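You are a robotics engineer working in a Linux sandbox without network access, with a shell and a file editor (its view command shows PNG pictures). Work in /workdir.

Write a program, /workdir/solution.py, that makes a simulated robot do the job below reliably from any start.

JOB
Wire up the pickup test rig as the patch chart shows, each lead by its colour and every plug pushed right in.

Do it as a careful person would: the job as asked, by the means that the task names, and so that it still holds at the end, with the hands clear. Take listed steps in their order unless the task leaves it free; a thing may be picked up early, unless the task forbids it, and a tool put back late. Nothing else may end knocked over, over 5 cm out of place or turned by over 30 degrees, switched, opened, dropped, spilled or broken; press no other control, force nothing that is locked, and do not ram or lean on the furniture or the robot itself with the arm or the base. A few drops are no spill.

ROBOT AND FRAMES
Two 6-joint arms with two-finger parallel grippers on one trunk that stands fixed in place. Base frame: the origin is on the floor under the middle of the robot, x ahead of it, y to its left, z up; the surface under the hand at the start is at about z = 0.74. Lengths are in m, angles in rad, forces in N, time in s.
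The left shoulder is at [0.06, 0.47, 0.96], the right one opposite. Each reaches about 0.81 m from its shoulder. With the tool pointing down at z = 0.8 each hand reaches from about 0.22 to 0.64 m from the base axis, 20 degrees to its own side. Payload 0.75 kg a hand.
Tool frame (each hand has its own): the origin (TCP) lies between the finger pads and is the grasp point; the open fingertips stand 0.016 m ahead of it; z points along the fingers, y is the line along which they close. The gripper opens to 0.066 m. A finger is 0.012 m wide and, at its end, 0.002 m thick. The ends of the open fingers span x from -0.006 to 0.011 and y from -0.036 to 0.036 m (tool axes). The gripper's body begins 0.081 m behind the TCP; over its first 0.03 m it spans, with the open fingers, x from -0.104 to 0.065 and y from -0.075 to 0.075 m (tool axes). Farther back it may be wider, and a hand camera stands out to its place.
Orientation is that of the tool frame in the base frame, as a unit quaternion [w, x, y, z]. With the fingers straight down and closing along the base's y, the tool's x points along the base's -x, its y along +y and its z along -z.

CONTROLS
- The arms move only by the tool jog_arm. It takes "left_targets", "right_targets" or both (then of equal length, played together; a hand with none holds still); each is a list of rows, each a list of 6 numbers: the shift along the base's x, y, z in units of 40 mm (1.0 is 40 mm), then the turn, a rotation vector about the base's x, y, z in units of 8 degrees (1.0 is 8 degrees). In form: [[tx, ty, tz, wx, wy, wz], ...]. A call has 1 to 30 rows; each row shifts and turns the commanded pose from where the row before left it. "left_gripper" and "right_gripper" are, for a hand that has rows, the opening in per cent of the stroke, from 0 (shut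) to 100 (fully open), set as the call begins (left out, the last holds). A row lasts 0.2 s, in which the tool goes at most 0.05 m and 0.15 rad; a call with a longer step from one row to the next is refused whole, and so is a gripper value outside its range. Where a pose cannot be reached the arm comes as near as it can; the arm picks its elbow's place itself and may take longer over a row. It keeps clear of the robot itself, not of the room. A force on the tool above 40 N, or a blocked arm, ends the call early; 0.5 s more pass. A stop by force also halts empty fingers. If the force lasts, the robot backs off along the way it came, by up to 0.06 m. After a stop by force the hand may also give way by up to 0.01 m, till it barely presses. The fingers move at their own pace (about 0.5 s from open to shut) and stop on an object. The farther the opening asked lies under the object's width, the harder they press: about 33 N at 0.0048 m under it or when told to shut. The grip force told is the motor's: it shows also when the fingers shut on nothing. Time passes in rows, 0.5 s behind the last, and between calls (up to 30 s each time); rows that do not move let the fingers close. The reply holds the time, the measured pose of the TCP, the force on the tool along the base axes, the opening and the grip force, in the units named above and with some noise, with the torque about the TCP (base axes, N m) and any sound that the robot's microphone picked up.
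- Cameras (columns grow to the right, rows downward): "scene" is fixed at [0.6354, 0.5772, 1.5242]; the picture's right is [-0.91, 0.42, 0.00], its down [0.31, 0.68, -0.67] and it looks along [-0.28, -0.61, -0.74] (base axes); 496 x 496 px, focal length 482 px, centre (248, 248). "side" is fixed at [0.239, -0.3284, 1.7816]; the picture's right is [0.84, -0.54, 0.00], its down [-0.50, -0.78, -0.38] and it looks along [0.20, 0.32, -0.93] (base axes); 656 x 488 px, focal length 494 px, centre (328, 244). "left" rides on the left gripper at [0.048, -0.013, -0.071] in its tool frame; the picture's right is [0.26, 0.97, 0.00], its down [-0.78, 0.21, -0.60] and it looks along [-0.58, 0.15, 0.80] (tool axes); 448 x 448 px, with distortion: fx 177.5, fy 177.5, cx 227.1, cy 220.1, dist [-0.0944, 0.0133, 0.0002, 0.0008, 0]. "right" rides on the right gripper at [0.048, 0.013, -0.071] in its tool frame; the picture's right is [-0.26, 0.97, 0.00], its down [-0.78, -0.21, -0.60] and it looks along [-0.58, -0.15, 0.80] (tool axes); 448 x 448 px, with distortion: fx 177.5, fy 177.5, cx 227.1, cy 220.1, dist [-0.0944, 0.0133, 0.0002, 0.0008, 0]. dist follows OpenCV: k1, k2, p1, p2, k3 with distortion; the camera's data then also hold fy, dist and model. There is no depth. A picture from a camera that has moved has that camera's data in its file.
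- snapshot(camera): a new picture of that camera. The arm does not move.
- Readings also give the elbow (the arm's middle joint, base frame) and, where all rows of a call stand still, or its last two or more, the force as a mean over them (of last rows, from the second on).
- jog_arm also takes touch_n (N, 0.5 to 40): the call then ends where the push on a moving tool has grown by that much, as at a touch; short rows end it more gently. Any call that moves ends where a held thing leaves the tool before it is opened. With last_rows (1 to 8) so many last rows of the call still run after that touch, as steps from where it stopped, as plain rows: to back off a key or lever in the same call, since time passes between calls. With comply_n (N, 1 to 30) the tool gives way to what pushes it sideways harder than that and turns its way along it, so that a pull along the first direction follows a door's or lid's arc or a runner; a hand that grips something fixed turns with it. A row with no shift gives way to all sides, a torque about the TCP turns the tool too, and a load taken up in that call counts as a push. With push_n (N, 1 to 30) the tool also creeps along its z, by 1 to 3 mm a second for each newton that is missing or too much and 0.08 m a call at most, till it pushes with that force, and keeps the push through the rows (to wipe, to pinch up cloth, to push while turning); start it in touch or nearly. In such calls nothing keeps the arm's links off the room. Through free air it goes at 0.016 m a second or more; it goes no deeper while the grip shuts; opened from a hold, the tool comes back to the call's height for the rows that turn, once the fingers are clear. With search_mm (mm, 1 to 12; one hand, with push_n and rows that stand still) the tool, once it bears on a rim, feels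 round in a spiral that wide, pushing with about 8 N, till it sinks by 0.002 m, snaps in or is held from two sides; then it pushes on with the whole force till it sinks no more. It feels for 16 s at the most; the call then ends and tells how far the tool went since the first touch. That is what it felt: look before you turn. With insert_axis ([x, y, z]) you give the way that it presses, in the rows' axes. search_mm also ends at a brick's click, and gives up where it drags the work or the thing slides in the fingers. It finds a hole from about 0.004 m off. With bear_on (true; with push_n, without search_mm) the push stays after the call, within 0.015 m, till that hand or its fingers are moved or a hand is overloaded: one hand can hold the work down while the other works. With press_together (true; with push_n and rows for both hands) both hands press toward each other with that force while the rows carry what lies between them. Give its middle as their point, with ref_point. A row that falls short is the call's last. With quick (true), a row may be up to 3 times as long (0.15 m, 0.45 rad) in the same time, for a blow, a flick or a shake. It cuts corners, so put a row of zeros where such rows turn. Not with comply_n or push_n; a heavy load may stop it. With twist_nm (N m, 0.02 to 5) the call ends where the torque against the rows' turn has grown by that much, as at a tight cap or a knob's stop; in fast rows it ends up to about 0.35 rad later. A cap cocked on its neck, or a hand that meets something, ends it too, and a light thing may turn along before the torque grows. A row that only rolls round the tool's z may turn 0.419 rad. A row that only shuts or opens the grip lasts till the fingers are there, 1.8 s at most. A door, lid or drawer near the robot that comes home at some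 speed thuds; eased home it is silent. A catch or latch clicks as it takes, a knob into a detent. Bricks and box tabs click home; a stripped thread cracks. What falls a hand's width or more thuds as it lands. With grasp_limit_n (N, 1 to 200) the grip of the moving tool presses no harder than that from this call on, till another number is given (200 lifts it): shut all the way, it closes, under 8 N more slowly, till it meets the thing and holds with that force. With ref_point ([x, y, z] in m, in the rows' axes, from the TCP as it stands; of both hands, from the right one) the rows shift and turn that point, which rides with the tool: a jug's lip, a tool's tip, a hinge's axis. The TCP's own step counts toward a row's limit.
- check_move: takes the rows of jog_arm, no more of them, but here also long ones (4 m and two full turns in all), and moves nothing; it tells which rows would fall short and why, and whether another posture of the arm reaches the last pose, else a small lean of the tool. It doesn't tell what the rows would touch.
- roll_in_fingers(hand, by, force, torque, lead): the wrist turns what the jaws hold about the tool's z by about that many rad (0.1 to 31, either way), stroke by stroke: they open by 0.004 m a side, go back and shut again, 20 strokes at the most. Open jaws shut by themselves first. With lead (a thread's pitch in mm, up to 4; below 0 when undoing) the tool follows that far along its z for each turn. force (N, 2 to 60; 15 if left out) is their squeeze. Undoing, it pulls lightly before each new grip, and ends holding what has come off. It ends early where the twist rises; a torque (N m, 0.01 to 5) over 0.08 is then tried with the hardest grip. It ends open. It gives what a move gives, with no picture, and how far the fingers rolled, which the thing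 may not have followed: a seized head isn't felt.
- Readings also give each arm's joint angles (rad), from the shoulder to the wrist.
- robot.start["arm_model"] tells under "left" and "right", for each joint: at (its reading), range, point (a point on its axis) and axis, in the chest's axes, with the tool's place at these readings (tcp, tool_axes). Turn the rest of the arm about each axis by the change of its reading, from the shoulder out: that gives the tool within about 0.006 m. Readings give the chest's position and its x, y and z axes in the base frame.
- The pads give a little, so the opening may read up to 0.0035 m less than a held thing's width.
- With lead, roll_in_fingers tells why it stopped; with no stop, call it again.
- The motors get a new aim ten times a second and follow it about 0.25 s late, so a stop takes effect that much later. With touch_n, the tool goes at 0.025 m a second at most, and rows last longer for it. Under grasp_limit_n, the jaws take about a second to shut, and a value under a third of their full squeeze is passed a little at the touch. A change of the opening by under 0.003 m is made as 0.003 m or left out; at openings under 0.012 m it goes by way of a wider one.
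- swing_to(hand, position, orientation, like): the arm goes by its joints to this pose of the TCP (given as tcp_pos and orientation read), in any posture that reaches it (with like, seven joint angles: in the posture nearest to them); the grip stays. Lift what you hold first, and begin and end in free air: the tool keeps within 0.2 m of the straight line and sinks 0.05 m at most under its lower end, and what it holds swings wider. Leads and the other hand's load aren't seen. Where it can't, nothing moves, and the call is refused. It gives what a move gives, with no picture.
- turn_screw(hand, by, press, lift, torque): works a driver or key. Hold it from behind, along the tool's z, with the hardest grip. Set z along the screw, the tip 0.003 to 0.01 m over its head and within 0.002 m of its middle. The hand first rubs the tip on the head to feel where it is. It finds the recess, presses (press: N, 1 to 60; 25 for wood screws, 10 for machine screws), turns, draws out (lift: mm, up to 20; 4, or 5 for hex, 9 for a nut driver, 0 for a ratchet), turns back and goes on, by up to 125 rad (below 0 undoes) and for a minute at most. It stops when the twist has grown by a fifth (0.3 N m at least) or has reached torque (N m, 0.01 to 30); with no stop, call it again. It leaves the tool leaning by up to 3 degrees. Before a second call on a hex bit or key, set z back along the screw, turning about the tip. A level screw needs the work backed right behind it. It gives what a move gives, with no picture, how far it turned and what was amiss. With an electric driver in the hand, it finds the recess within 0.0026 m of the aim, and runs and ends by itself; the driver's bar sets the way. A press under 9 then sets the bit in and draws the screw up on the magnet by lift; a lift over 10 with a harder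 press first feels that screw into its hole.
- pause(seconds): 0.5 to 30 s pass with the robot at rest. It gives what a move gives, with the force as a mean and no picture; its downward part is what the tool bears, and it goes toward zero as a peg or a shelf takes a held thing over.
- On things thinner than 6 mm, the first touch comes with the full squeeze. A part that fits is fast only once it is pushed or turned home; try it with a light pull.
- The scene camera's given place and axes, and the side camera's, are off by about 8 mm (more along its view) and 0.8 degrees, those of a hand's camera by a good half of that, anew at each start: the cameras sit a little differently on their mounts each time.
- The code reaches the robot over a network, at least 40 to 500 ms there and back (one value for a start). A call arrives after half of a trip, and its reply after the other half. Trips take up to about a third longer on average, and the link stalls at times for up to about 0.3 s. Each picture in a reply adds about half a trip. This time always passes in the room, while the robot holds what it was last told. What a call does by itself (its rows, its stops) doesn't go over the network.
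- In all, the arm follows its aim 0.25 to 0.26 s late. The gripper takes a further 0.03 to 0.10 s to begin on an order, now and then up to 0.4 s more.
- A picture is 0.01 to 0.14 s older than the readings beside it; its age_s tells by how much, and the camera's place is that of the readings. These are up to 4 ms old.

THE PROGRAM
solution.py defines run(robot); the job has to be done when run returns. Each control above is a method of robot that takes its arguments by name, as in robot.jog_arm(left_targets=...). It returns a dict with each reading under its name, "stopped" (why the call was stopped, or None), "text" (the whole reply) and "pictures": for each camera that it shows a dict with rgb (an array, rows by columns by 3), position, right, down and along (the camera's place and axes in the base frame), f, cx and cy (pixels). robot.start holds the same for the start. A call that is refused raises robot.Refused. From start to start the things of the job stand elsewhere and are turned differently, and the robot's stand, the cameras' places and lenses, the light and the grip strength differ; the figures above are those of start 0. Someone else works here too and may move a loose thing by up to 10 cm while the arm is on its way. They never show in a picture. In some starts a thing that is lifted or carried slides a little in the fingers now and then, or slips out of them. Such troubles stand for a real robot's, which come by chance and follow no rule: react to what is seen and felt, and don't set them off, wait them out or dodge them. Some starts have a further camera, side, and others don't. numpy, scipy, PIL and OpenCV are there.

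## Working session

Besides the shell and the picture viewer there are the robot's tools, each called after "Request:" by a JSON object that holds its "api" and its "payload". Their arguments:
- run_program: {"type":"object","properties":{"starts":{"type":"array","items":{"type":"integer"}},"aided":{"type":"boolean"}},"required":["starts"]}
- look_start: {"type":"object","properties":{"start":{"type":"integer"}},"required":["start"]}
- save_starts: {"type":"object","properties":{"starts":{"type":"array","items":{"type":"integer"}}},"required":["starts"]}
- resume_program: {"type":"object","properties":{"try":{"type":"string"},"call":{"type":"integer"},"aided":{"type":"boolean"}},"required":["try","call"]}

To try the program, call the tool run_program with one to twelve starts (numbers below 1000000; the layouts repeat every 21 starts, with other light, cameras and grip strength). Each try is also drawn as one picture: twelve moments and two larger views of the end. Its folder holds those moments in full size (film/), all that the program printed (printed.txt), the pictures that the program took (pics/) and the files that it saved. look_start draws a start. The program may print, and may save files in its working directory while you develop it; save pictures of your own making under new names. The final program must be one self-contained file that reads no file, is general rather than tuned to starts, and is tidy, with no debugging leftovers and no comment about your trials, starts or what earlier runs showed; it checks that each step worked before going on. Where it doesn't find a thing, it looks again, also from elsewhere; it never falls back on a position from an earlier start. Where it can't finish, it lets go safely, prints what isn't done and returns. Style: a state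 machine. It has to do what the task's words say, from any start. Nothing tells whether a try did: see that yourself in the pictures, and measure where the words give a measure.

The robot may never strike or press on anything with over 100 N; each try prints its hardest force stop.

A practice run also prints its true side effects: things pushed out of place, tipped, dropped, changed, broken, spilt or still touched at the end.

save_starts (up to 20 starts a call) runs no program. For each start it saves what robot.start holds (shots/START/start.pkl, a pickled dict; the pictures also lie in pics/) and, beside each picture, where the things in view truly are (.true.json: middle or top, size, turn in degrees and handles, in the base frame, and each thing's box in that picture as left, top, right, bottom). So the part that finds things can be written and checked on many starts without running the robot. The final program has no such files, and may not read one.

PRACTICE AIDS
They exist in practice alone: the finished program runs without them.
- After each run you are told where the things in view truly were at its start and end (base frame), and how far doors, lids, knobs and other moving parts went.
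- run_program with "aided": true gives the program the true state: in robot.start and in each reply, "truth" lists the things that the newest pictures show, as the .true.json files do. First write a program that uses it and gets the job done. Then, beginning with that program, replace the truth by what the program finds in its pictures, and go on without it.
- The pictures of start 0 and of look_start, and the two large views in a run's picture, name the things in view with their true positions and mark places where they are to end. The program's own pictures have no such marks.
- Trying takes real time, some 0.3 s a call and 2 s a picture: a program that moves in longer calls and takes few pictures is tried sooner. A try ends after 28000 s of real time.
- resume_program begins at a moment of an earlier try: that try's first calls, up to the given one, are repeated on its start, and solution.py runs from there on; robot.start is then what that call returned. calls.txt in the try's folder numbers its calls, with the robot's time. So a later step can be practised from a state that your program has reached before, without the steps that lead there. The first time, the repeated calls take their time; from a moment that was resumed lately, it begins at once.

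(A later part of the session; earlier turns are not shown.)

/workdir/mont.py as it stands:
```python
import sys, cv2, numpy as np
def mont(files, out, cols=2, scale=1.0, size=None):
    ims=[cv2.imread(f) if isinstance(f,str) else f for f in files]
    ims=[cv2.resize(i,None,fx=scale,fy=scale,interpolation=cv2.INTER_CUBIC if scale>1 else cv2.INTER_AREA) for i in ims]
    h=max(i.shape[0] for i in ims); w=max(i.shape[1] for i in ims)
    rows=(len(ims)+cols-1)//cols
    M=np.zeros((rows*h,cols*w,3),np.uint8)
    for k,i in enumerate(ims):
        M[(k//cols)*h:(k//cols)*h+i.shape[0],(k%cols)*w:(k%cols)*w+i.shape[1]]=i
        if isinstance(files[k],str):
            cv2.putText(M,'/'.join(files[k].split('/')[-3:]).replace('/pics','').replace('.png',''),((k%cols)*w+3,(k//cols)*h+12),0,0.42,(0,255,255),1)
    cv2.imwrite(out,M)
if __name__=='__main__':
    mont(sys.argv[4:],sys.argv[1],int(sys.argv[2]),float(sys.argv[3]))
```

View /workdir/v/a.png

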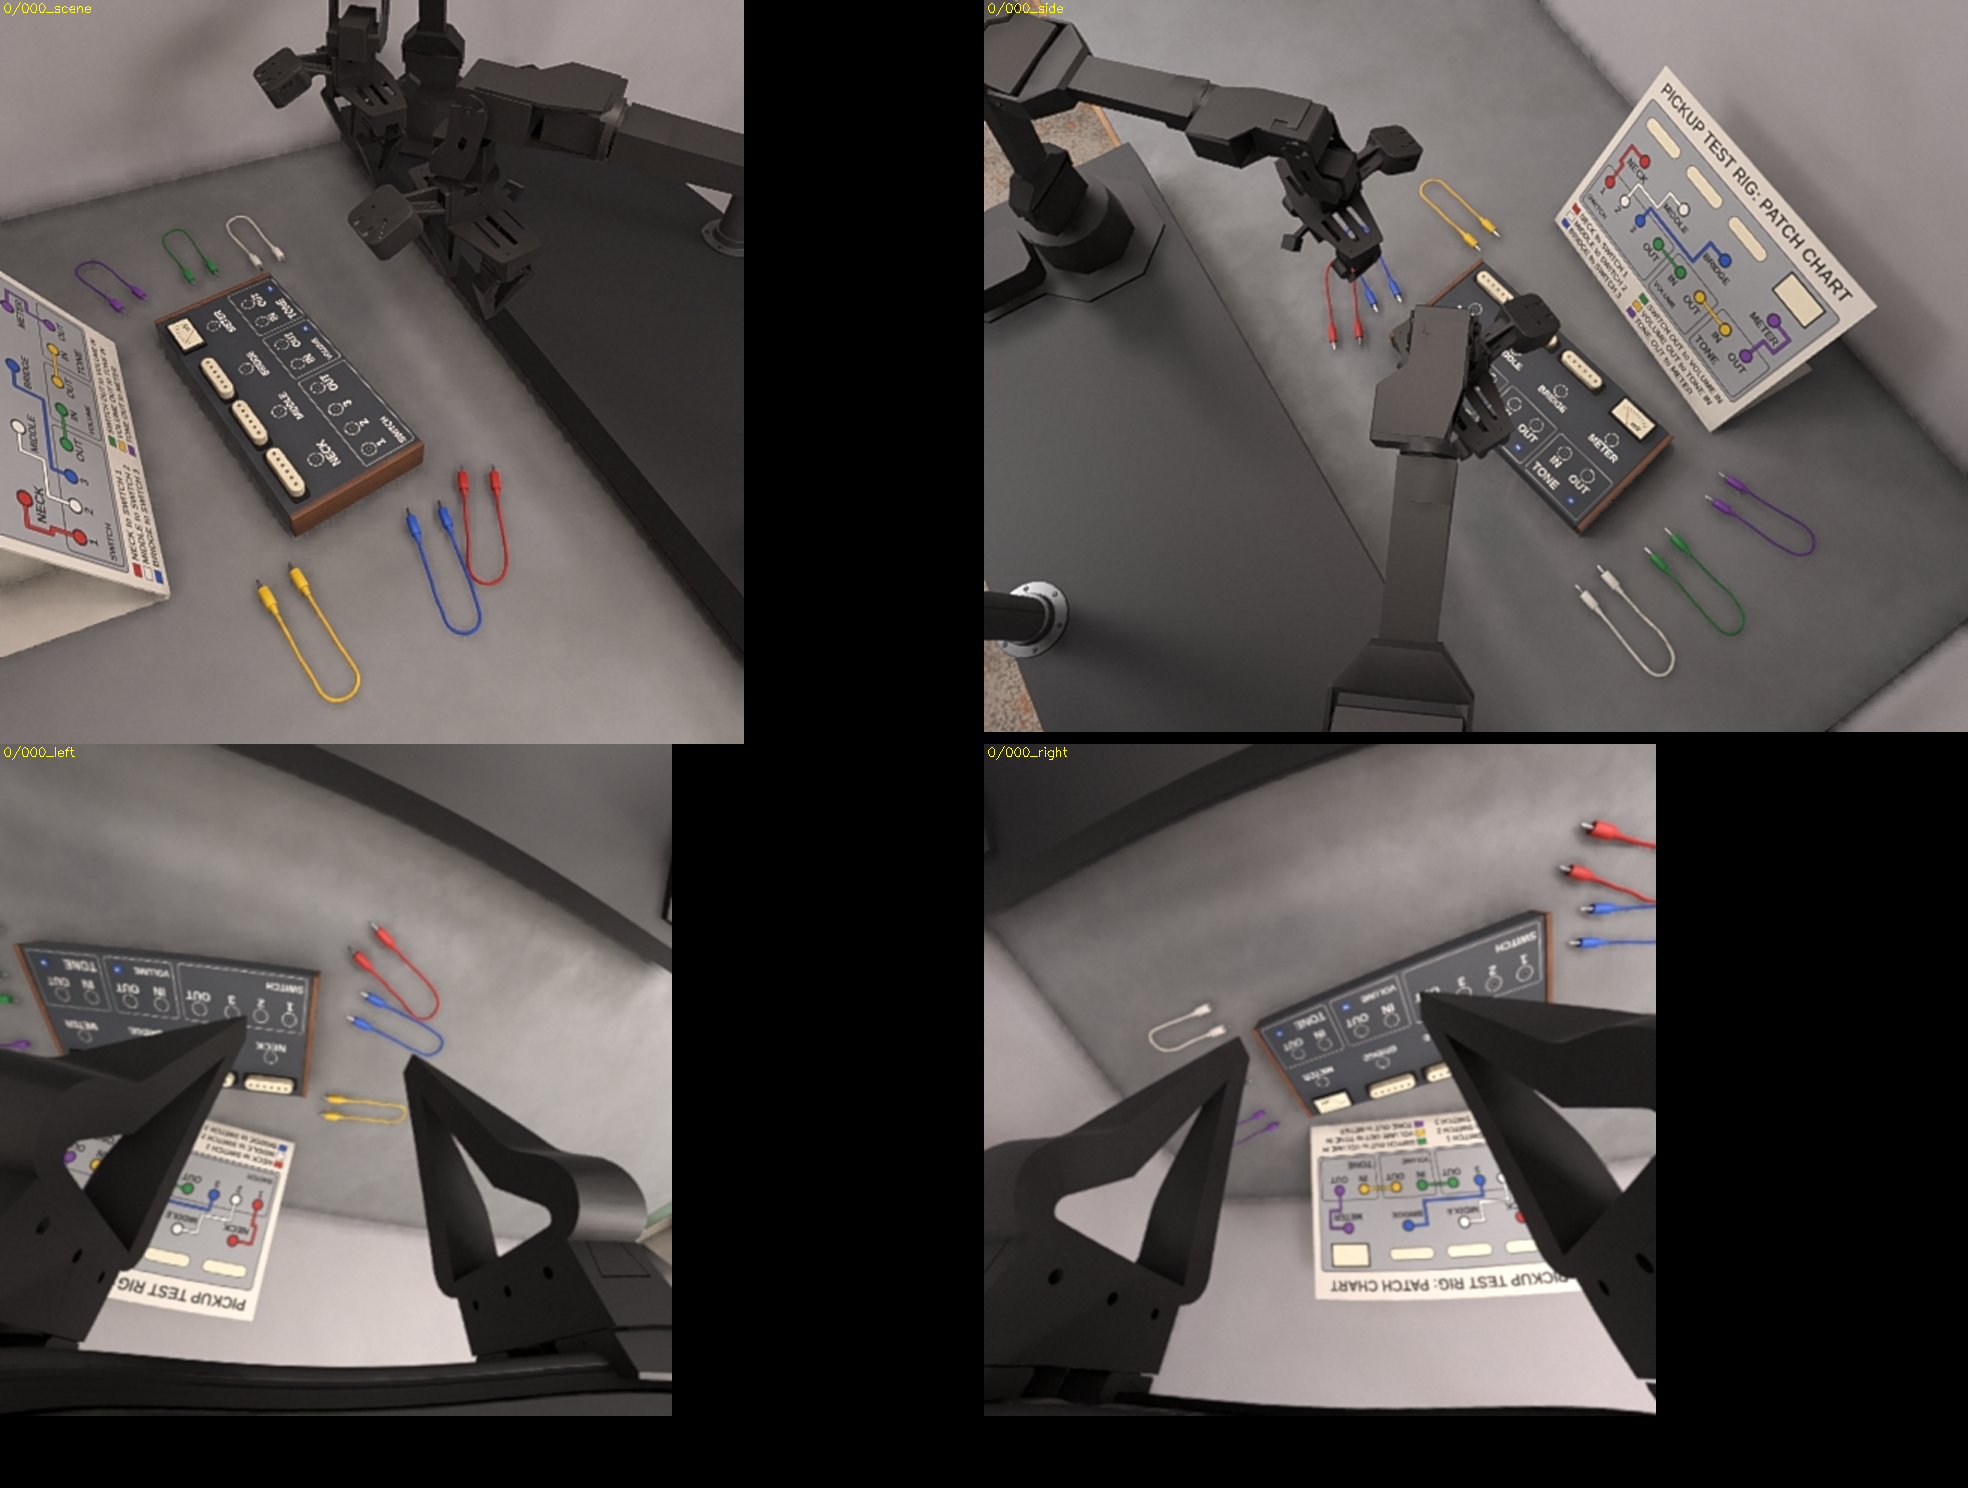

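View /workdir/v/b.png

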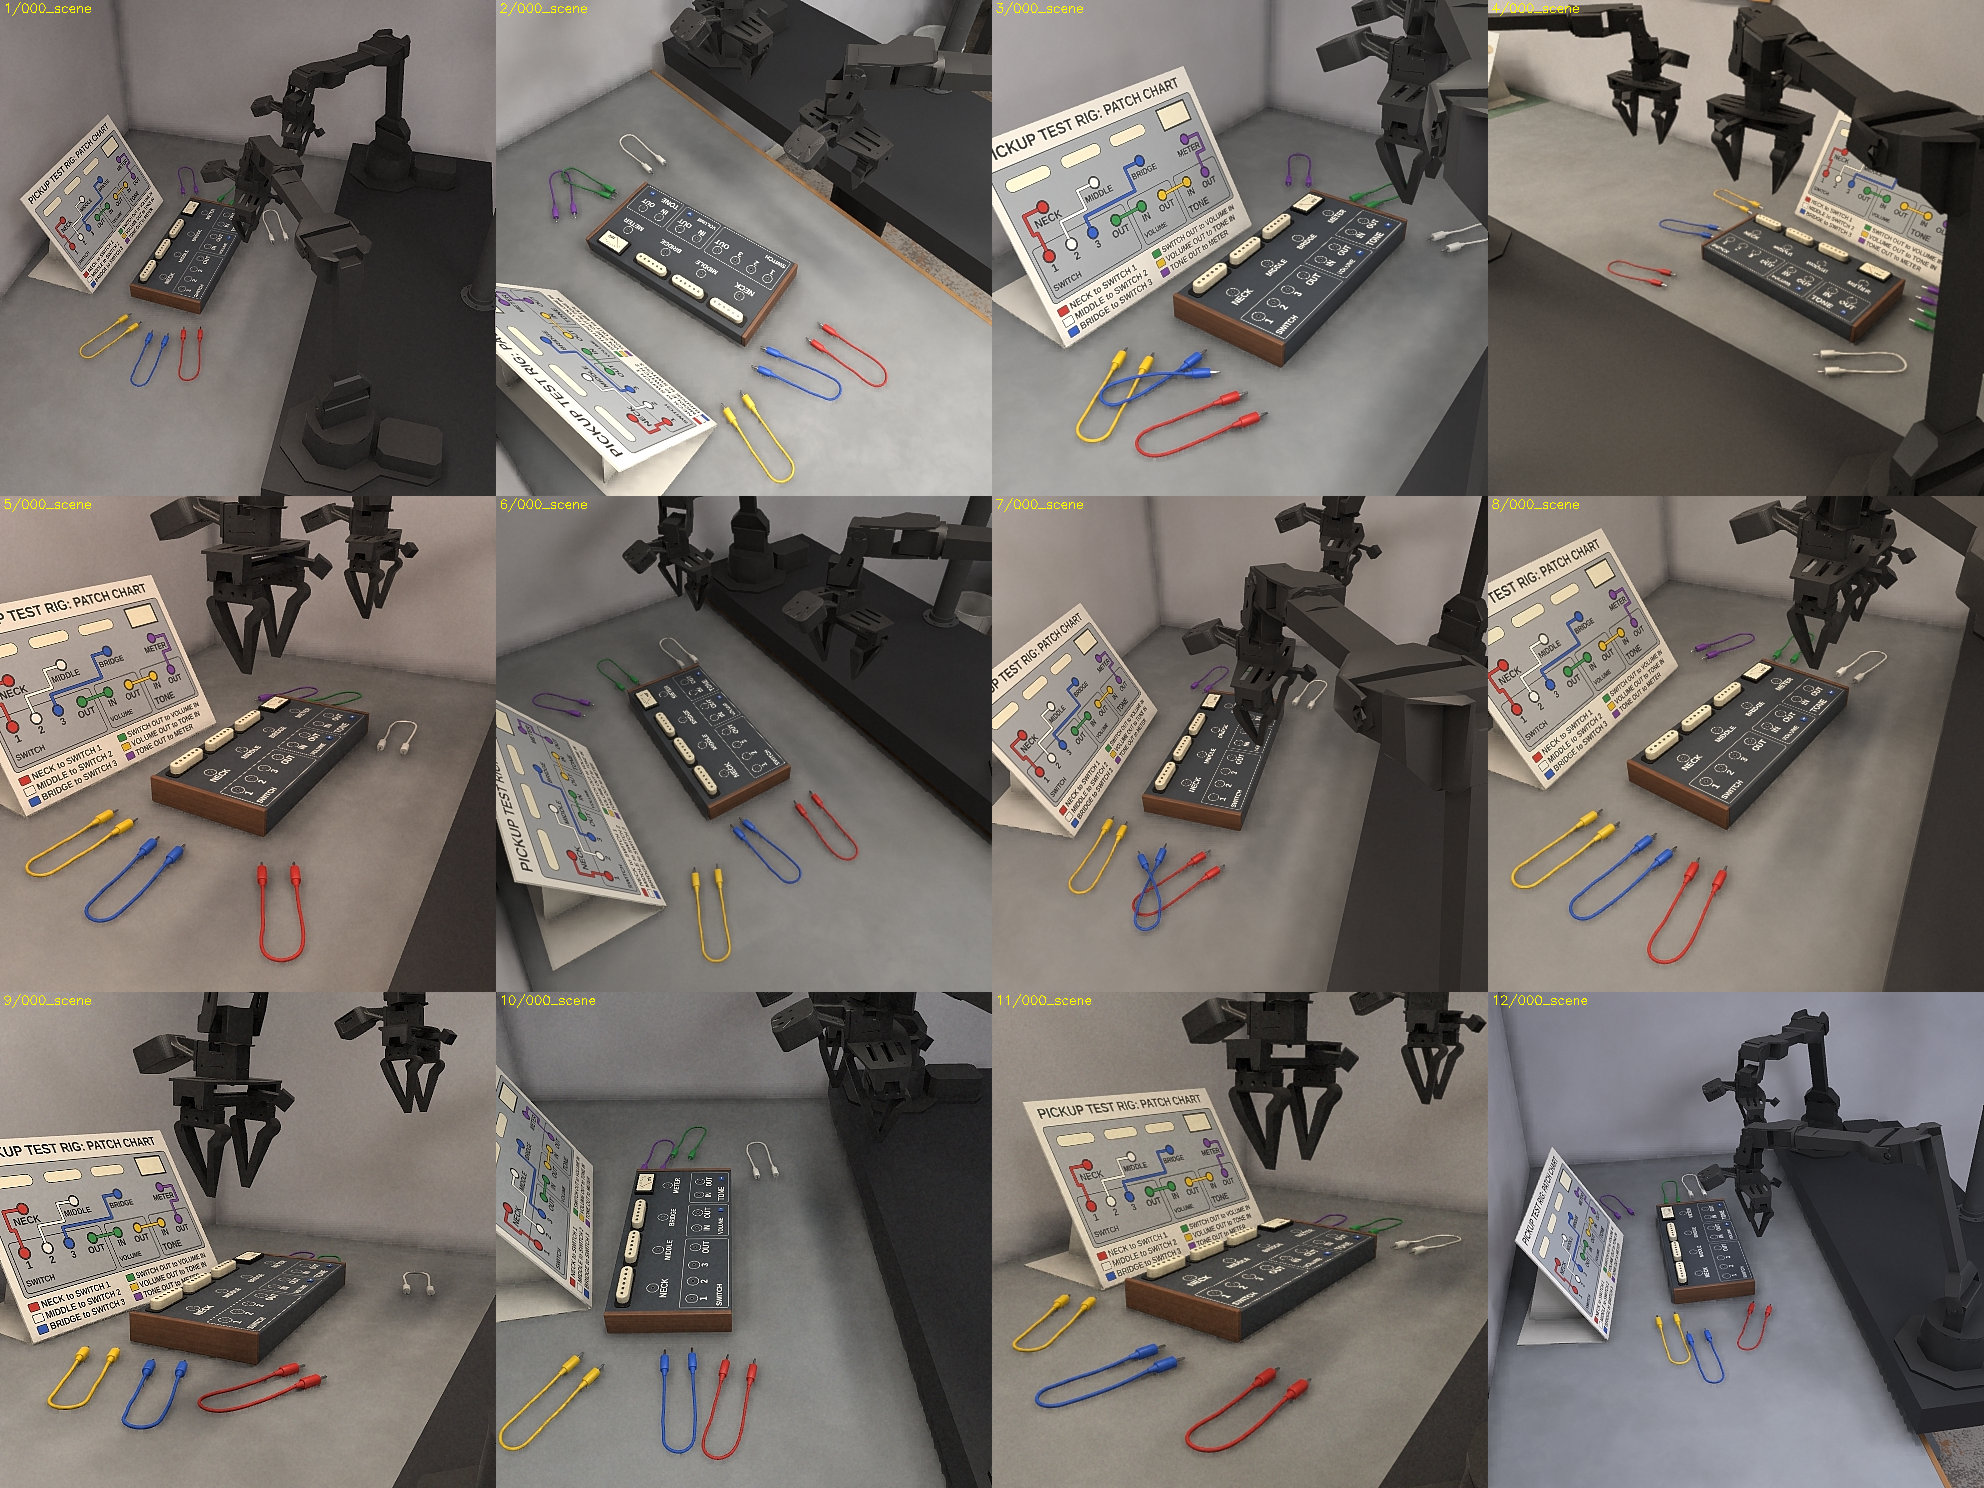

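Request:
{"api": "save_starts", "payload": {"starts": [20,21,22,23,24,25,26,27,28,29,30,31,32,33,34,35,36,37,38,39]}}

```text
shots/20: start.pkl, pics/000_scene.true.json, pics/000_right.true.json, pics/000_left.true.json, pics/000_side.true.json
shots/21: start.pkl, pics/000_scene.true.json, pics/000_right.true.json, pics/000_left.true.json, pics/000_side.true.json
shots/22: start.pkl, pics/000_scene.true.json, pics/000_right.true.json, pics/000_left.true.json, pics/000_side.true.json
shots/23: start.pkl, pics/000_scene.true.json, pics/000_right.true.json, pics/000_left.true.json, pics/000_side.true.json
shots/24: start.pkl, pics/000_scene.true.json, pics/000_right.true.json, pics/000_left.true.json, pics/000_side.true.json
shots/25: start.pkl, pics/000_scene.true.json, pics/000_right.true.json, pics/000_left.true.json, pics/000_side.true.json
shots/26: start.pkl, pics/000_scene.true.json, pics/000_right.true.json, pics/000_left.true.json, pics/000_side.true.json
shots/27: start.pkl, pics/000_scene.true.json, pics/000_right.true.json, pics/000_left.true.json, pics/000_side.true.json
shots/28: start.pkl, pics/000_scene.true.json, pics/000_right.true.json, pics/000_left.true.json, pics/000_side.true.json
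shots/29: start.pkl, pics/000_scene.true.json, pics/000_right.true.json, pics/000_left.true.json, pics/000_side.true.json
shots/30: start.pkl, pics/000_scene.true.json, pics/000_right.true.json, pics/000_left.true.json, pics/000_side.true.json
shots/31: start.pkl, pics/000_scene.true.json, pics/000_right.true.json, pics/000_left.true.json, pics/000_side.true.json
shots/32: start.pkl, pics/000_scene.true.json, pics/000_right.true.json, pics/000_left.true.json, pics/000_side.true.json
shots/33: start.pkl, pics/000_scene.true.json, pics/000_right.true.json, pics/000_left.true.json, pics/000_side.true.json
shots/34: start.pkl, pics/000_scene.true.json, pics/000_right.true.json, pics/000_left.true.json, pics/000_side.true.json
shots/35: start.pkl, pics/000_scene.true.json, pics/000_right.true.json, pics/000_left.true.json, pics/000_side.true.json
shots/36: start.pkl, pics/000_scene.true.json, pics/000_right.true.json, pics/000_left.true.json, pics/000_side.true.json
shots/37: start.pkl, pics/000_scene.true.json, pics/000_right.true.json, pics/000_left.true.json, pics/000_side.true.json
shots/38: start.pkl, pics/000_scene.true.json, pics/000_right.true.json, pics/000_left.true.json, pics/000_side.true.json
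shots/39: start.pkl, pics/000_scene.true.json, pics/000_right.true.json, pics/000_left.true.json, pics/000_side.true.json
```

```bash
cd /workdir && python3 mont.py v/b.png 4 1 shots/{13,14,15,16,17,18,19,20,21,22,23,24}/pics/000_scene.png; cat > tr.py <<'EOF'
import json,glob,pickle,numpy as np
def truth(s):
    T={}
    for f in glob.glob(f'shots/{s}/pics/*.true.json'):
        for t in json.load(open(f))['things']:
            T[(t['name'],tuple(t.get('centre',t.get('top',[]))))]=t
    return list(T.values())
if __name__=='__main__':
    for s in range(23):
        d=pickle.load(open(f'shots/{s}/start.pkl','rb'))
        print(s,list(d['pictures']),d['left_tcp_pos'],d['right_tcp_pos'],d['chest position'],d['arm_model']['left']['point'][1])
        T=truth(s)
        print('   names',set(t['name'] for t in T if 'plug' not in t['name'] and 'lead' not in t['name']))
        for c in 'red blue yellow white green purple'.split():
            print('   ',c,[(t['centre'],t['yaw'],t['tilt']) for t in T if t['name']==c+' plug'],[t['centre'] for t in T if t['name']==c+' patch lead'])
EOF
python3 tr.py
```

```text
0 ['scene', 'right', 'left', 'side'] [0.3329, 0.1209, 1.0389] [0.3343, -0.1157, 1.0492] [-0.0, -0.0001, 0.9601] [0.06, 0.47, 0.0]
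   names set()
    red [([0.291, 0.176, 0.746], 67.0, 90), ([0.328, 0.16, 0.746], 66.0, 90)] [[0.343, 0.244, 0.743]]
    blue [([0.372, 0.197, 0.746], 82.0, 90), ([0.412, 0.191, 0.746], 81.0, 90)] [[0.405, 0.277, 0.743]]
    yellow [([0.56, 0.2, 0.746], 99.0, 90), ([0.6, 0.206, 0.746], 98.0, 90)] [[0.567, 0.285, 0.743]]
    white [([0.394, -0.352, 0.746], 98.0, 90), ([0.433, -0.346, 0.746], 98.0, 90)] [[0.425, -0.431, 0.743]]
    green [([0.503, -0.363, 0.746], 98.0, 90), ([0.543, -0.356, 0.746], 99.0, 90)] [[0.535, -0.442, 0.743]]
    purple [] [[0.674, -0.419, 0.743]]
1 ['scene', 'right', 'left', 'side'] [0.316, 0.1607, 1.0604] [0.2649, -0.1179, 1.0755] [0.0, -0.0001, 0.9601] [0.06, 0.47, 0.0]
   names set()
    red [([0.423, 0.2, 0.746], 106.0, 90), ([0.461, 0.211, 0.746], 105.0, 90)] [[0.421, 0.286, 0.743]]
    blue [([0.496, 0.241, 0.746], 92.0, 90), ([0.536, 0.241, 0.746], 91.0, 90)] [[0.515, 0.325, 0.743]]
    yellow [([0.584, 0.22, 0.746], 60.0, 90), ([0.619, 0.201, 0.746], 60.0, 90)] [[0.643, 0.283, 0.743]]
    white [([0.301, -0.205, 0.746], 116.0, 90), ([0.337, -0.188, 0.746], 116.0, 90)] [[0.354, -0.271, 0.743]]
    green [([0.489, -0.316, 0.746], 72.0, 90), ([0.527, -0.329, 0.746], 73.0, 90)] [[0.482, -0.402, 0.743]]
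    purple [] [[0.664, -0.421, 0.743]]
2 ['scene', 'right', 'left', 'side'] [0.3372, 0.1091, 1.0105] [0.3226, -0.146, 1.0638] [-0.0001, 0.0, 0.96] [0.06, 0.47, 0.0]
   names set()
    red [([0.445, 0.232, 0.746], 100.0, 90), ([0.485, 0.238, 0.746], 99.0, 90)] [[0.452, 0.317, 0.743]]
    blue [([0.555, 0.19, 0.746], 113.0, 90), ([0.592, 0.206, 0.746], 113.0, 90)] [[0.541, 0.275, 0.743]]
    yellow [([0.65, 0.226, 0.746], 82.0, 90), ([0.689, 0.22, 0.746], 81.0, 90)] [[0.681, 0.306, 0.743]]
    white [([0.402, -0.337, 0.746], 89.0, 90), ([0.442, -0.338, 0.746], 89.0, 90)] [[0.421, -0.42, 0.743]]
    green [([0.544, -0.344, 0.746], -169.0, 90), ([0.561, -0.336, 0.746], -159.0, 90)] [[0.577, -0.419, 0.744]]
    purple [] [[0.621, -0.435, 0.743]]
3 ['scene', 'right', 'left', 'side'] [0.271, 0.1043, 1.0613] [0.3393, -0.099, 1.0469] [-0.0, 0.0001, 0.9598] [0.06, 0.47, 0.0]
   names set()
    red [([0.389, 0.233, 0.746], 157.0, 90), ([0.429, 0.219, 0.746], 123.0, 90)] [[0.448, 0.299, 0.743]]
    blue [([0.487, 0.204, 0.746], -141.0, 89), ([0.512, 0.191, 0.747], 81.0, 95)] [[0.538, 0.267, 0.747]]
    yellow [([0.56, 0.234, 0.746], 19.0, 90), ([0.597, 0.247, 0.746], 109.0, 90)] [[0.551, 0.32, 0.743]]
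    white [([0.329, -0.28, 0.746], 61.0, 90), ([0.364, -0.299, 0.746], 62.0, 90)] [[0.306, -0.362, 0.743]]
    green [([0.508, -0.328, 0.746], 72.0, 90), ([0.546, -0.34, 0.746], 72.0, 90)] [[0.501, -0.413, 0.743]]
    purple [] [[0.71, -0.406, 0.743]]
4 ['scene', 'right', 'left', 'side'] [0.3626, 0.209, 1.0496] [0.2642, -0.1194, 1.0877] [-0.0001, -0.0, 0.9598] [0.06, 0.47, 0.0]
   names set()
    red [([0.3, 0.153, 0.746], 104.0, 90), ([0.339, 0.163, 0.746], 104.0, 90)] [[0.3, 0.239, 0.743]]
    blue [([0.508, 0.187, 0.746], 105.0, 90), ([0.546, 0.198, 0.746], 105.0, 90)] [[0.505, 0.273, 0.743]]
    yellow [([0.666, 0.186, 0.746], 79.0, 90), ([0.705, 0.178, 0.746], 79.0, 90)] [[0.701, 0.264, 0.743]]
    white [([0.299, -0.254, 0.746], 129.0, 90), ([0.33, -0.229, 0.746], 129.0, 90)] [[0.367, -0.307, 0.743]]
    green [([0.506, -0.335, 0.746], 85.0, 90), ([0.546, -0.338, 0.746], 86.0, 90)] []
    purple [([0.583, -0.32, 0.746], 90.0, 90)] [[0.603, -0.403, 0.743]]
5 ['scene', 'right', 'left', 'side'] [0.3718, 0.1921, 1.0316] [0.3724, -0.1905, 1.0047] [-0.0, 0.0001, 0.9599] [0.06, 0.47, 0.0]
   names set()
    red [([0.34, 0.156, 0.746], 118.0, 90), ([0.375, 0.175, 0.746], 117.0, 90)] [[0.319, 0.24, 0.743]]
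    blue [([0.491, 0.188, 0.746], 92.0, 90), ([0.531, 0.189, 0.746], 92.0, 90)] [[0.509, 0.272, 0.743]]
    yellow [([0.589, 0.165, 0.746], 80.0, 90), ([0.628, 0.158, 0.746], 80.0, 90)] [[0.622, 0.244, 0.743]]
    white [([0.309, -0.252, 0.746], 94.0, 90), ([0.349, -0.249, 0.746], 95.0, 90)] [[0.335, -0.333, 0.743]]
    green [([0.508, -0.363, 0.746], 67.0, 90), ([0.545, -0.379, 0.746], 67.0, 90)] [[0.493, -0.447, 0.743]]
    purple [] [[0.584, -0.432, 0.743]]
6 ['scene', 'right', 'left', 'side'] [0.3172, 0.1584, 1.0313] [0.398, -0.2122, 0.9972] [-0.0001, 0.0, 0.9597] [0.06, 0.47, 0.0]
   names set()
    red [([0.414, 0.208, 0.746], 44.0, 90), ([0.373, 0.207, 0.746], 149.0, 90)] [[0.399, 0.291, 0.746]]
    blue [([0.518, 0.179, 0.746], 173.0, 90), ([0.543, 0.183, 0.746], 146.0, 90)] [[0.517, 0.264, 0.743]]
    yellow [([0.62, 0.235, 0.746], 65.0, 90), ([0.656, 0.219, 0.746], 65.0, 90)] [[0.673, 0.303, 0.743]]
    white [([0.345, -0.323, 0.746], 92.0, 90), ([0.385, -0.322, 0.746], 92.0, 90)] [[0.367, -0.406, 0.743]]
    green [([0.512, -0.335, 0.746], 98.0, 90), ([0.552, -0.329, 0.746], 99.0, 90)] [[0.544, -0.414, 0.743]]
    purple [] [[0.711, -0.382, 0.743]]
7 ['scene', 'right', 'left', 'side'] [0.3368, 0.1094, 1.0062] [0.2991, -0.1897, 1.0961] [-0.0001, -0.0001, 0.96] [0.06, 0.47, 0.0]
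   names set()
    red [([0.393, 0.185, 0.746], 109.0, 90), ([0.427, 0.165, 0.746], 110.0, 90)] [[0.452, 0.247, 0.743]]
    blue [([0.491, 0.182, 0.747], 95.0, 95), ([0.515, 0.203, 0.746], -41.0, 88)] [[0.469, 0.264, 0.747]]
    yellow [([0.583, 0.157, 0.746], 38.0, 90), ([0.615, 0.153, 0.746], -22.0, 90)] [[0.591, 0.238, 0.743]]
    white [([0.36, -0.366, 0.746], 83.0, 90), ([0.4, -0.371, 0.746], 84.0, 90)] [[0.37, -0.451, 0.743]]
    green [([0.496, -0.374, 0.746], 119.0, 90), ([0.531, -0.355, 0.746], 119.0, 90)] [[0.553, -0.438, 0.743]]
    purple [] [[0.644, -0.437, 0.743]]
8 ['scene', 'right', 'left', 'side'] [0.3295, 0.1301, 1.0514] [0.3342, -0.116, 1.0031] [-0.0, -0.0, 0.9599] [0.06, 0.47, 0.0]
   names set()
    red [([0.405, 0.247, 0.746], 92.0, 90), ([0.445, 0.248, 0.746], 92.0, 90)] [[0.423, 0.331, 0.743]]
    blue [([0.49, 0.241, 0.746], 73.0, 90), ([0.528, 0.229, 0.746], 72.0, 90)] [[0.534, 0.315, 0.743]]
    yellow [([0.589, 0.23, 0.746], 71.0, 90), ([0.627, 0.217, 0.746], 71.0, 90)] [[0.634, 0.303, 0.743]]
    white [([0.353, -0.323, 0.746], 74.0, 90), ([0.391, -0.334, 0.746], 74.0, 90)] [[0.348, -0.408, 0.743]]
    green [([0.494, -0.35, 0.746], 87.0, 90), ([0.534, -0.352, 0.746], 87.0, 90)] [[0.51, -0.434, 0.743]]
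    purple [] [[0.642, -0.38, 0.743]]
9 ['scene', 'right', 'left', 'side'] [0.4242, 0.2291, 0.9899] [0.3239, -0.143, 1.0656] [-0.0, 0.0001, 0.9599] [0.06, 0.47, 0.0]
   names set()
    red [([0.352, 0.139, 0.746], 63.0, 90), ([0.388, 0.121, 0.746], 63.0, 90)] [[0.408, 0.204, 0.743]]
    blue [([0.504, 0.183, 0.746], 114.0, 90), ([0.541, 0.199, 0.746], 114.0, 90)] [[0.489, 0.268, 0.743]]
    yellow [([0.604, 0.19, 0.746], 114.0, 90), ([0.64, 0.206, 0.746], 114.0, 90)] [[0.587, 0.274, 0.743]]
    white [([0.311, -0.296, 0.746], 105.0, 90), ([0.35, -0.285, 0.746], 106.0, 90)] [[0.353, -0.371, 0.743]]
    green [([0.492, -0.346, 0.746], 112.0, 90), ([0.529, -0.33, 0.746], 113.0, 90)] [[0.542, -0.415, 0.743]]
    purple [] [[0.611, -0.416, 0.743]]
10 ['scene', 'right', 'left', 'side'] [0.2661, 0.1154, 1.0871] [0.275, -0.0916, 1.0602] [0.0002, 0.0, 0.96] [0.06, 0.47, 0.0]
   names set()
    red [([0.401, 0.223, 0.746], 78.0, 90), ([0.44, 0.214, 0.746], 77.0, 90)] [[0.439, 0.3, 0.743]]
    blue [([0.487, 0.201, 0.746], 94.0, 90), ([0.527, 0.203, 0.746], 94.0, 90)] [[0.502, 0.285, 0.743]]
    yellow [([0.627, 0.223, 0.746], 55.0, 90), ([0.66, 0.2, 0.746], 55.0, 90)] [[0.691, 0.281, 0.743]]
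    white [([0.331, -0.288, 0.746], 98.0, 90), ([0.371, -0.283, 0.746], 98.0, 90)] [[0.362, -0.368, 0.743]]
    green [([0.51, -0.36, 0.746], 77.0, 90), ([0.549, -0.369, 0.746], 77.0, 90)] [[0.51, -0.446, 0.743]]
    purple [] [[0.578, -0.385, 0.743]]
11 ['scene', 'right', 'left', 'side'] [0.3672, 0.1998, 0.9896] [0.3289, -0.1308, 1.0288] [-0.0001, 0.0, 0.96] [0.06, 0.47, 0.0]
   names set()
    red [([0.337, 0.215, 0.746], 86.0, 90), ([0.377, 0.212, 0.746], 85.0, 90)] [[0.364, 0.297, 0.743]]
    blue [([0.485, 0.248, 0.746], 72.0, 90), ([0.522, 0.235, 0.746], 72.0, 90)] [[0.53, 0.321, 0.743]]
    yellow [([0.685, 0.171, 0.746], 111.0, 90), ([0.722, 0.185, 0.746], 111.0, 90)] [[0.673, 0.256, 0.743]]
    white [([0.379, -0.303, 0.746], 70.0, 90), ([0.416, -0.317, 0.746], 71.0, 90)] [[0.369, -0.388, 0.743]]
    green [([0.486, -0.365, 0.746], 83.0, 90), ([0.525, -0.37, 0.746], 83.0, 90)] [[0.495, -0.45, 0.743]]
    purple [] [[0.595, -0.418, 0.743]]
12 ['scene', 'right', 'left', 'side'] [0.387, 0.1584, 0.9673] [0.3378, -0.105, 1.0483] [-0.0001, 0.0001, 0.96] [0.06, 0.47, 0.0]
   names set()
    red [([0.356, 0.186, 0.746], 67.0, 90), ([0.392, 0.17, 0.746], 66.0, 90)] [[0.408, 0.254, 0.743]]
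    blue [([0.503, 0.247, 0.746], 98.0, 90), ([0.543, 0.252, 0.746], 98.0, 90)] [[0.512, 0.332, 0.743]]
    yellow [([0.564, 0.181, 0.746], 97.0, 90), ([0.604, 0.185, 0.746], 96.0, 90)] [[0.574, 0.266, 0.743]]
    white [([0.43, -0.377, 0.746], 25.0, 90), ([0.469, -0.377, 0.746], 165.0, 90)] [[0.458, -0.46, 0.743]]
    green [([0.508, -0.347, 0.746], 135.0, 90), ([0.544, -0.344, 0.746], -180.0, 90)] [[0.525, -0.429, 0.743]]
    purple [] [[0.697, -0.373, 0.743]]
13 ['scene', 'right', 'left', 'side'] [0.3146, 0.1631, 1.0904] [0.2772, -0.0864, 1.0843] [0.0, -0.0002, 0.96] [0.06, 0.47, 0.0]
   names set()
    red [([0.296, 0.157, 0.746], 103.0, 90), ([0.335, 0.166, 0.746], 102.0, 90)] [[0.298, 0.243, 0.743]]
    blue [([0.511, 0.211, 0.746], 97.0, 90), ([0.551, 0.215, 0.746], 97.0, 90)] [[0.522, 0.296, 0.743]]
    yellow [([0.603, 0.217, 0.746], 84.0, 90), ([0.642, 0.213, 0.746], 84.0, 90)] [[0.631, 0.298, 0.743]]
    white [([0.426, -0.309, 0.746], 73.0, 90), ([0.464, -0.321, 0.746], 73.0, 90)] [[0.42, -0.395, 0.743]]
    green [([0.508, -0.351, 0.746], 97.0, 90), ([0.548, -0.346, 0.746], 98.0, 90)] [[0.538, -0.431, 0.743]]
    purple [] [[0.664, -0.407, 0.743]]
14 ['scene', 'right', 'left', 'side'] [0.2824, 0.0678, 1.0601] [0.3059, -0.1785, 1.0756] [0.0002, -0.0, 0.96] [0.06, 0.47, 0.0]
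   names set()
    red [([0.311, 0.091, 0.746], 93.0, 90), ([0.351, 0.093, 0.746], 92.0, 90)] [[0.328, 0.175, 0.743]]
    blue [([0.494, 0.14, 0.746], 66.0, 90), ([0.53, 0.124, 0.746], 66.0, 90)] [[0.546, 0.208, 0.743]]
    yellow [([0.591, 0.14, 0.746], 69.0, 90), ([0.629, 0.125, 0.746], 68.0, 90)] [[0.64, 0.211, 0.743]]
    white [([0.405, -0.407, 0.746], 67.0, 90), ([0.442, -0.422, 0.746], 68.0, 90)] [[0.392, -0.491, 0.743]]
    green [([0.513, -0.44, 0.746], 95.0, 90), ([0.553, -0.436, 0.746], 96.0, 90)] [[0.541, -0.521, 0.743]]
    purple [] [[0.631, -0.522, 0.743]]
15 ['scene', 'right', 'left', 'side'] [0.3335, 0.1199, 1.0069] [0.2709, -0.1036, 1.0677] [0.0, -0.0, 0.9597] [0.06, 0.47, 0.0]
   names set()
    red [([0.338, 0.142, 0.746], 73.0, 90), ([0.376, 0.13, 0.746], 72.0, 90)] [[0.383, 0.215, 0.743]]
    blue [([0.505, 0.198, 0.746], 85.0, 90), ([0.544, 0.194, 0.746], 85.0, 90)] [[0.532, 0.279, 0.743]]
    yellow [([0.585, 0.121, 0.746], 74.0, 90), ([0.624, 0.11, 0.746], 73.0, 90)] [[0.628, 0.196, 0.743]]
    white [([0.346, -0.309, 0.746], 97.0, 90), ([0.386, -0.307, 0.746], -173.0, 90)] [[0.375, -0.39, 0.744]]
    green [([0.391, -0.382, 0.746], -140.0, 90), ([0.431, -0.384, 0.746], 86.0, 90)] [[0.405, -0.466, 0.743]]
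    purple [] [[0.64, -0.464, 0.743]]
16 ['scene', 'right', 'left', 'side'] [0.3874, 0.158, 0.9666] [0.3345, -0.1167, 1.0503] [-0.0001, -0.0001, 0.96] [0.06, 0.47, 0.0]
   names set()
    red [([0.355, 0.205, 0.746], 114.0, 90), ([0.391, 0.221, 0.746], 114.0, 90)] [[0.34, 0.289, 0.743]]
    blue [([0.498, 0.211, 0.746], 97.0, 90), ([0.538, 0.216, 0.746], 97.0, 90)] [[0.508, 0.297, 0.743]]
    yellow [([0.605, 0.226, 0.746], 82.0, 90), ([0.644, 0.221, 0.746], 82.0, 90)] [[0.635, 0.307, 0.743]]
    white [([0.408, -0.337, 0.746], 97.0, 90), ([0.447, -0.332, 0.746], 98.0, 90)] [[0.438, -0.417, 0.743]]
    green [([0.63, -0.192, 0.746], 101.0, 90), ([0.669, -0.184, 0.746], 102.0, 90)] [[0.666, -0.27, 0.743]]
    purple [] [[0.572, -0.456, 0.743]]
17 ['scene', 'right', 'left', 'side'] [0.3464, 0.0717, 0.9665] [0.3945, -0.2644, 1.0569] [-0.0001, 0.0, 0.9598] [0.06, 0.47, 0.0]
   names set()
    red [([0.362, 0.001, 0.746], 57.0, 90), ([0.396, -0.021, 0.746], 57.0, 90)] [[0.425, 0.06, 0.743]]
    blue [([0.505, 0.142, 0.746], 94.0, 90), ([0.545, 0.145, 0.746], 93.0, 90)] [[0.521, 0.227, 0.743]]
    yellow [([0.602, 0.129, 0.746], 81.0, 90), ([0.642, 0.123, 0.746], 80.0, 90)] [[0.635, 0.209, 0.743]]
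    white [([0.354, -0.313, 0.746], 69.0, 90), ([0.392, -0.327, 0.746], 70.0, 90)] [[0.344, -0.398, 0.743]]
    green [([0.508, -0.459, 0.746], 75.0, 90), ([0.547, -0.469, 0.746], 76.0, 90)] [[0.506, -0.544, 0.743]]
    purple [] [[0.62, -0.497, 0.743]]
18 ['scene', 'right', 'left', 'side'] [0.3239, 0.1428, 1.0044] [0.3606, -0.2123, 1.0174] [-0.0, -0.0001, 0.9599] [0.06, 0.47, 0.0]
   names set()
    red [([0.412, 0.174, 0.746], 121.0, 90), ([0.447, 0.194, 0.746], 120.0, 90)] [[0.388, 0.256, 0.743]]
    blue [([0.5, 0.123, 0.746], 88.0, 90), ([0.54, 0.121, 0.746], 87.0, 90)] [[0.524, 0.206, 0.743]]
    yellow [([0.588, 0.123, 0.746], 86.0, 90), ([0.628, 0.12, 0.746], 85.0, 90)] [[0.614, 0.205, 0.743]]
    white [([0.364, -0.252, 0.746], 110.0, 90), ([0.401, -0.238, 0.746], 111.0, 90)] [[0.411, -0.323, 0.743]]
    green [([0.497, -0.421, 0.746], 101.0, 90), ([0.536, -0.413, 0.746], 102.0, 90)] [[0.533, -0.499, 0.743]]
    purple [] [[0.651, -0.463, 0.743]]
19 ['scene', 'right', 'left', 'side'] [0.2728, 0.1005, 1.0771] [0.3288, -0.1321, 0.9992] [0.0001, 0.0001, 0.9598] [0.06, 0.47, 0.0]
   names set()
    red [([0.387, 0.216, 0.746], 99.0, 90), ([0.427, 0.222, 0.746], 98.0, 90)] [[0.395, 0.302, 0.743]]
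    blue [([0.633, 0.127, 0.746], -172.0, 90), ([0.673, 0.131, 0.746], 174.0, 90)] [[0.639, 0.21, 0.745]]
    yellow [([0.585, 0.197, 0.746], 117.0, 90), ([0.62, 0.215, 0.746], -81.0, 90)] [[0.564, 0.281, 0.743]]
    white [([0.347, -0.338, 0.746], 93.0, 90), ([0.387, -0.336, 0.746], 93.0, 90)] [[0.37, -0.42, 0.743]]
    green [([0.5, -0.341, 0.746], 103.0, 90), ([0.539, -0.331, 0.746], 104.0, 90)] [[0.539, -0.417, 0.743]]
    purple [] [[0.603, -0.438, 0.743]]
20 ['scene', 'right', 'left', 'side'] [0.3344, 0.1155, 0.9884] [0.3762, -0.1821, 0.9943] [0.0, 0.0001, 0.96] [0.06, 0.47, 0.0]
   names set()
    red [([0.397, 0.218, 0.746], 128.0, 90), ([0.429, 0.242, 0.746], 127.0, 90)] [[0.363, 0.297, 0.743]]
    blue [([0.498, 0.216, 0.746], 113.0, 90), ([0.532, 0.195, 0.746], 83.0, 90)] [[0.561, 0.275, 0.743]]
    yellow [([0.62, 0.217, 0.746], -141.0, 89), ([0.639, 0.21, 0.748], 92.0, 99)] [[0.648, 0.293, 0.745]]
    white [([0.35, -0.305, 0.746], 82.0, 90), ([0.39, -0.311, 0.746], 83.0, 90)] [[0.358, -0.39, 0.743]]
    green [([0.496, -0.342, 0.746], 11.0, 90), ([0.534, -0.336, 0.746], 42.0, 90)] [[0.545, -0.416, 0.743]]
    purple [] [[0.634, -0.44, 0.745]]
21 ['scene', 'right', 'left', 'side'] [0.2702, 0.1055, 1.0805] [0.3261, -0.137, 1.0114] [-0.0, 0.0002, 0.96] [0.06, 0.47, 0.0]
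   names set()
    red [([0.291, 0.176, 0.746], 67.0, 90), ([0.328, 0.16, 0.746], 66.0, 90)] [[0.343, 0.244, 0.743]]
    blue [([0.372, 0.197, 0.746], 82.0, 90), ([0.412, 0.191, 0.746], 81.0, 90)] [[0.405, 0.277, 0.743]]
    yellow [([0.56, 0.2, 0.746], 99.0, 90), ([0.6, 0.206, 0.746], 98.0, 90)] [[0.567, 0.285, 0.743]]
    white [([0.394, -0.352, 0.746], 98.0, 90), ([0.433, -0.346, 0.746], 98.0, 90)] [[0.425, -0.431, 0.743]]
    green [([0.503, -0.363, 0.746], 98.0, 90), ([0.543, -0.356, 0.746], 99.0, 90)] [[0.535, -0.442, 0.743]]
    purple [] [[0.674, -0.419, 0.743]]
22 ['scene', 'right', 'left', 'side'] [0.3214, 0.1488, 1.0384] [0.2732, -0.0971, 1.0755] [0.0001, -0.0001, 0.9601] [0.06, 0.47, 0.0]
   names set()
    red [([0.423, 0.201, 0.746], 106.0, 90), ([0.461, 0.211, 0.746], 105.0, 90)] [[0.421, 0.286, 0.743]]
    blue [([0.496, 0.241, 0.746], 92.0, 90), ([0.536, 0.242, 0.746], 91.0, 90)] [[0.515, 0.325, 0.743]]
    yellow [([0.584, 0.221, 0.746], 60.0, 90), ([0.619, 0.201, 0.746], 60.0, 90)] [[0.643, 0.284, 0.743]]
    white [([0.301, -0.205, 0.746], 116.0, 90), ([0.337, -0.187, 0.746], 116.0, 90)] [[0.355, -0.271, 0.743]]
    green [([0.489, -0.316, 0.746], 72.0, 90), ([0.527, -0.328, 0.746], 73.0, 90)] [[0.483, -0.401, 0.743]]
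    purple [] [[0.664, -0.42, 0.743]]
```

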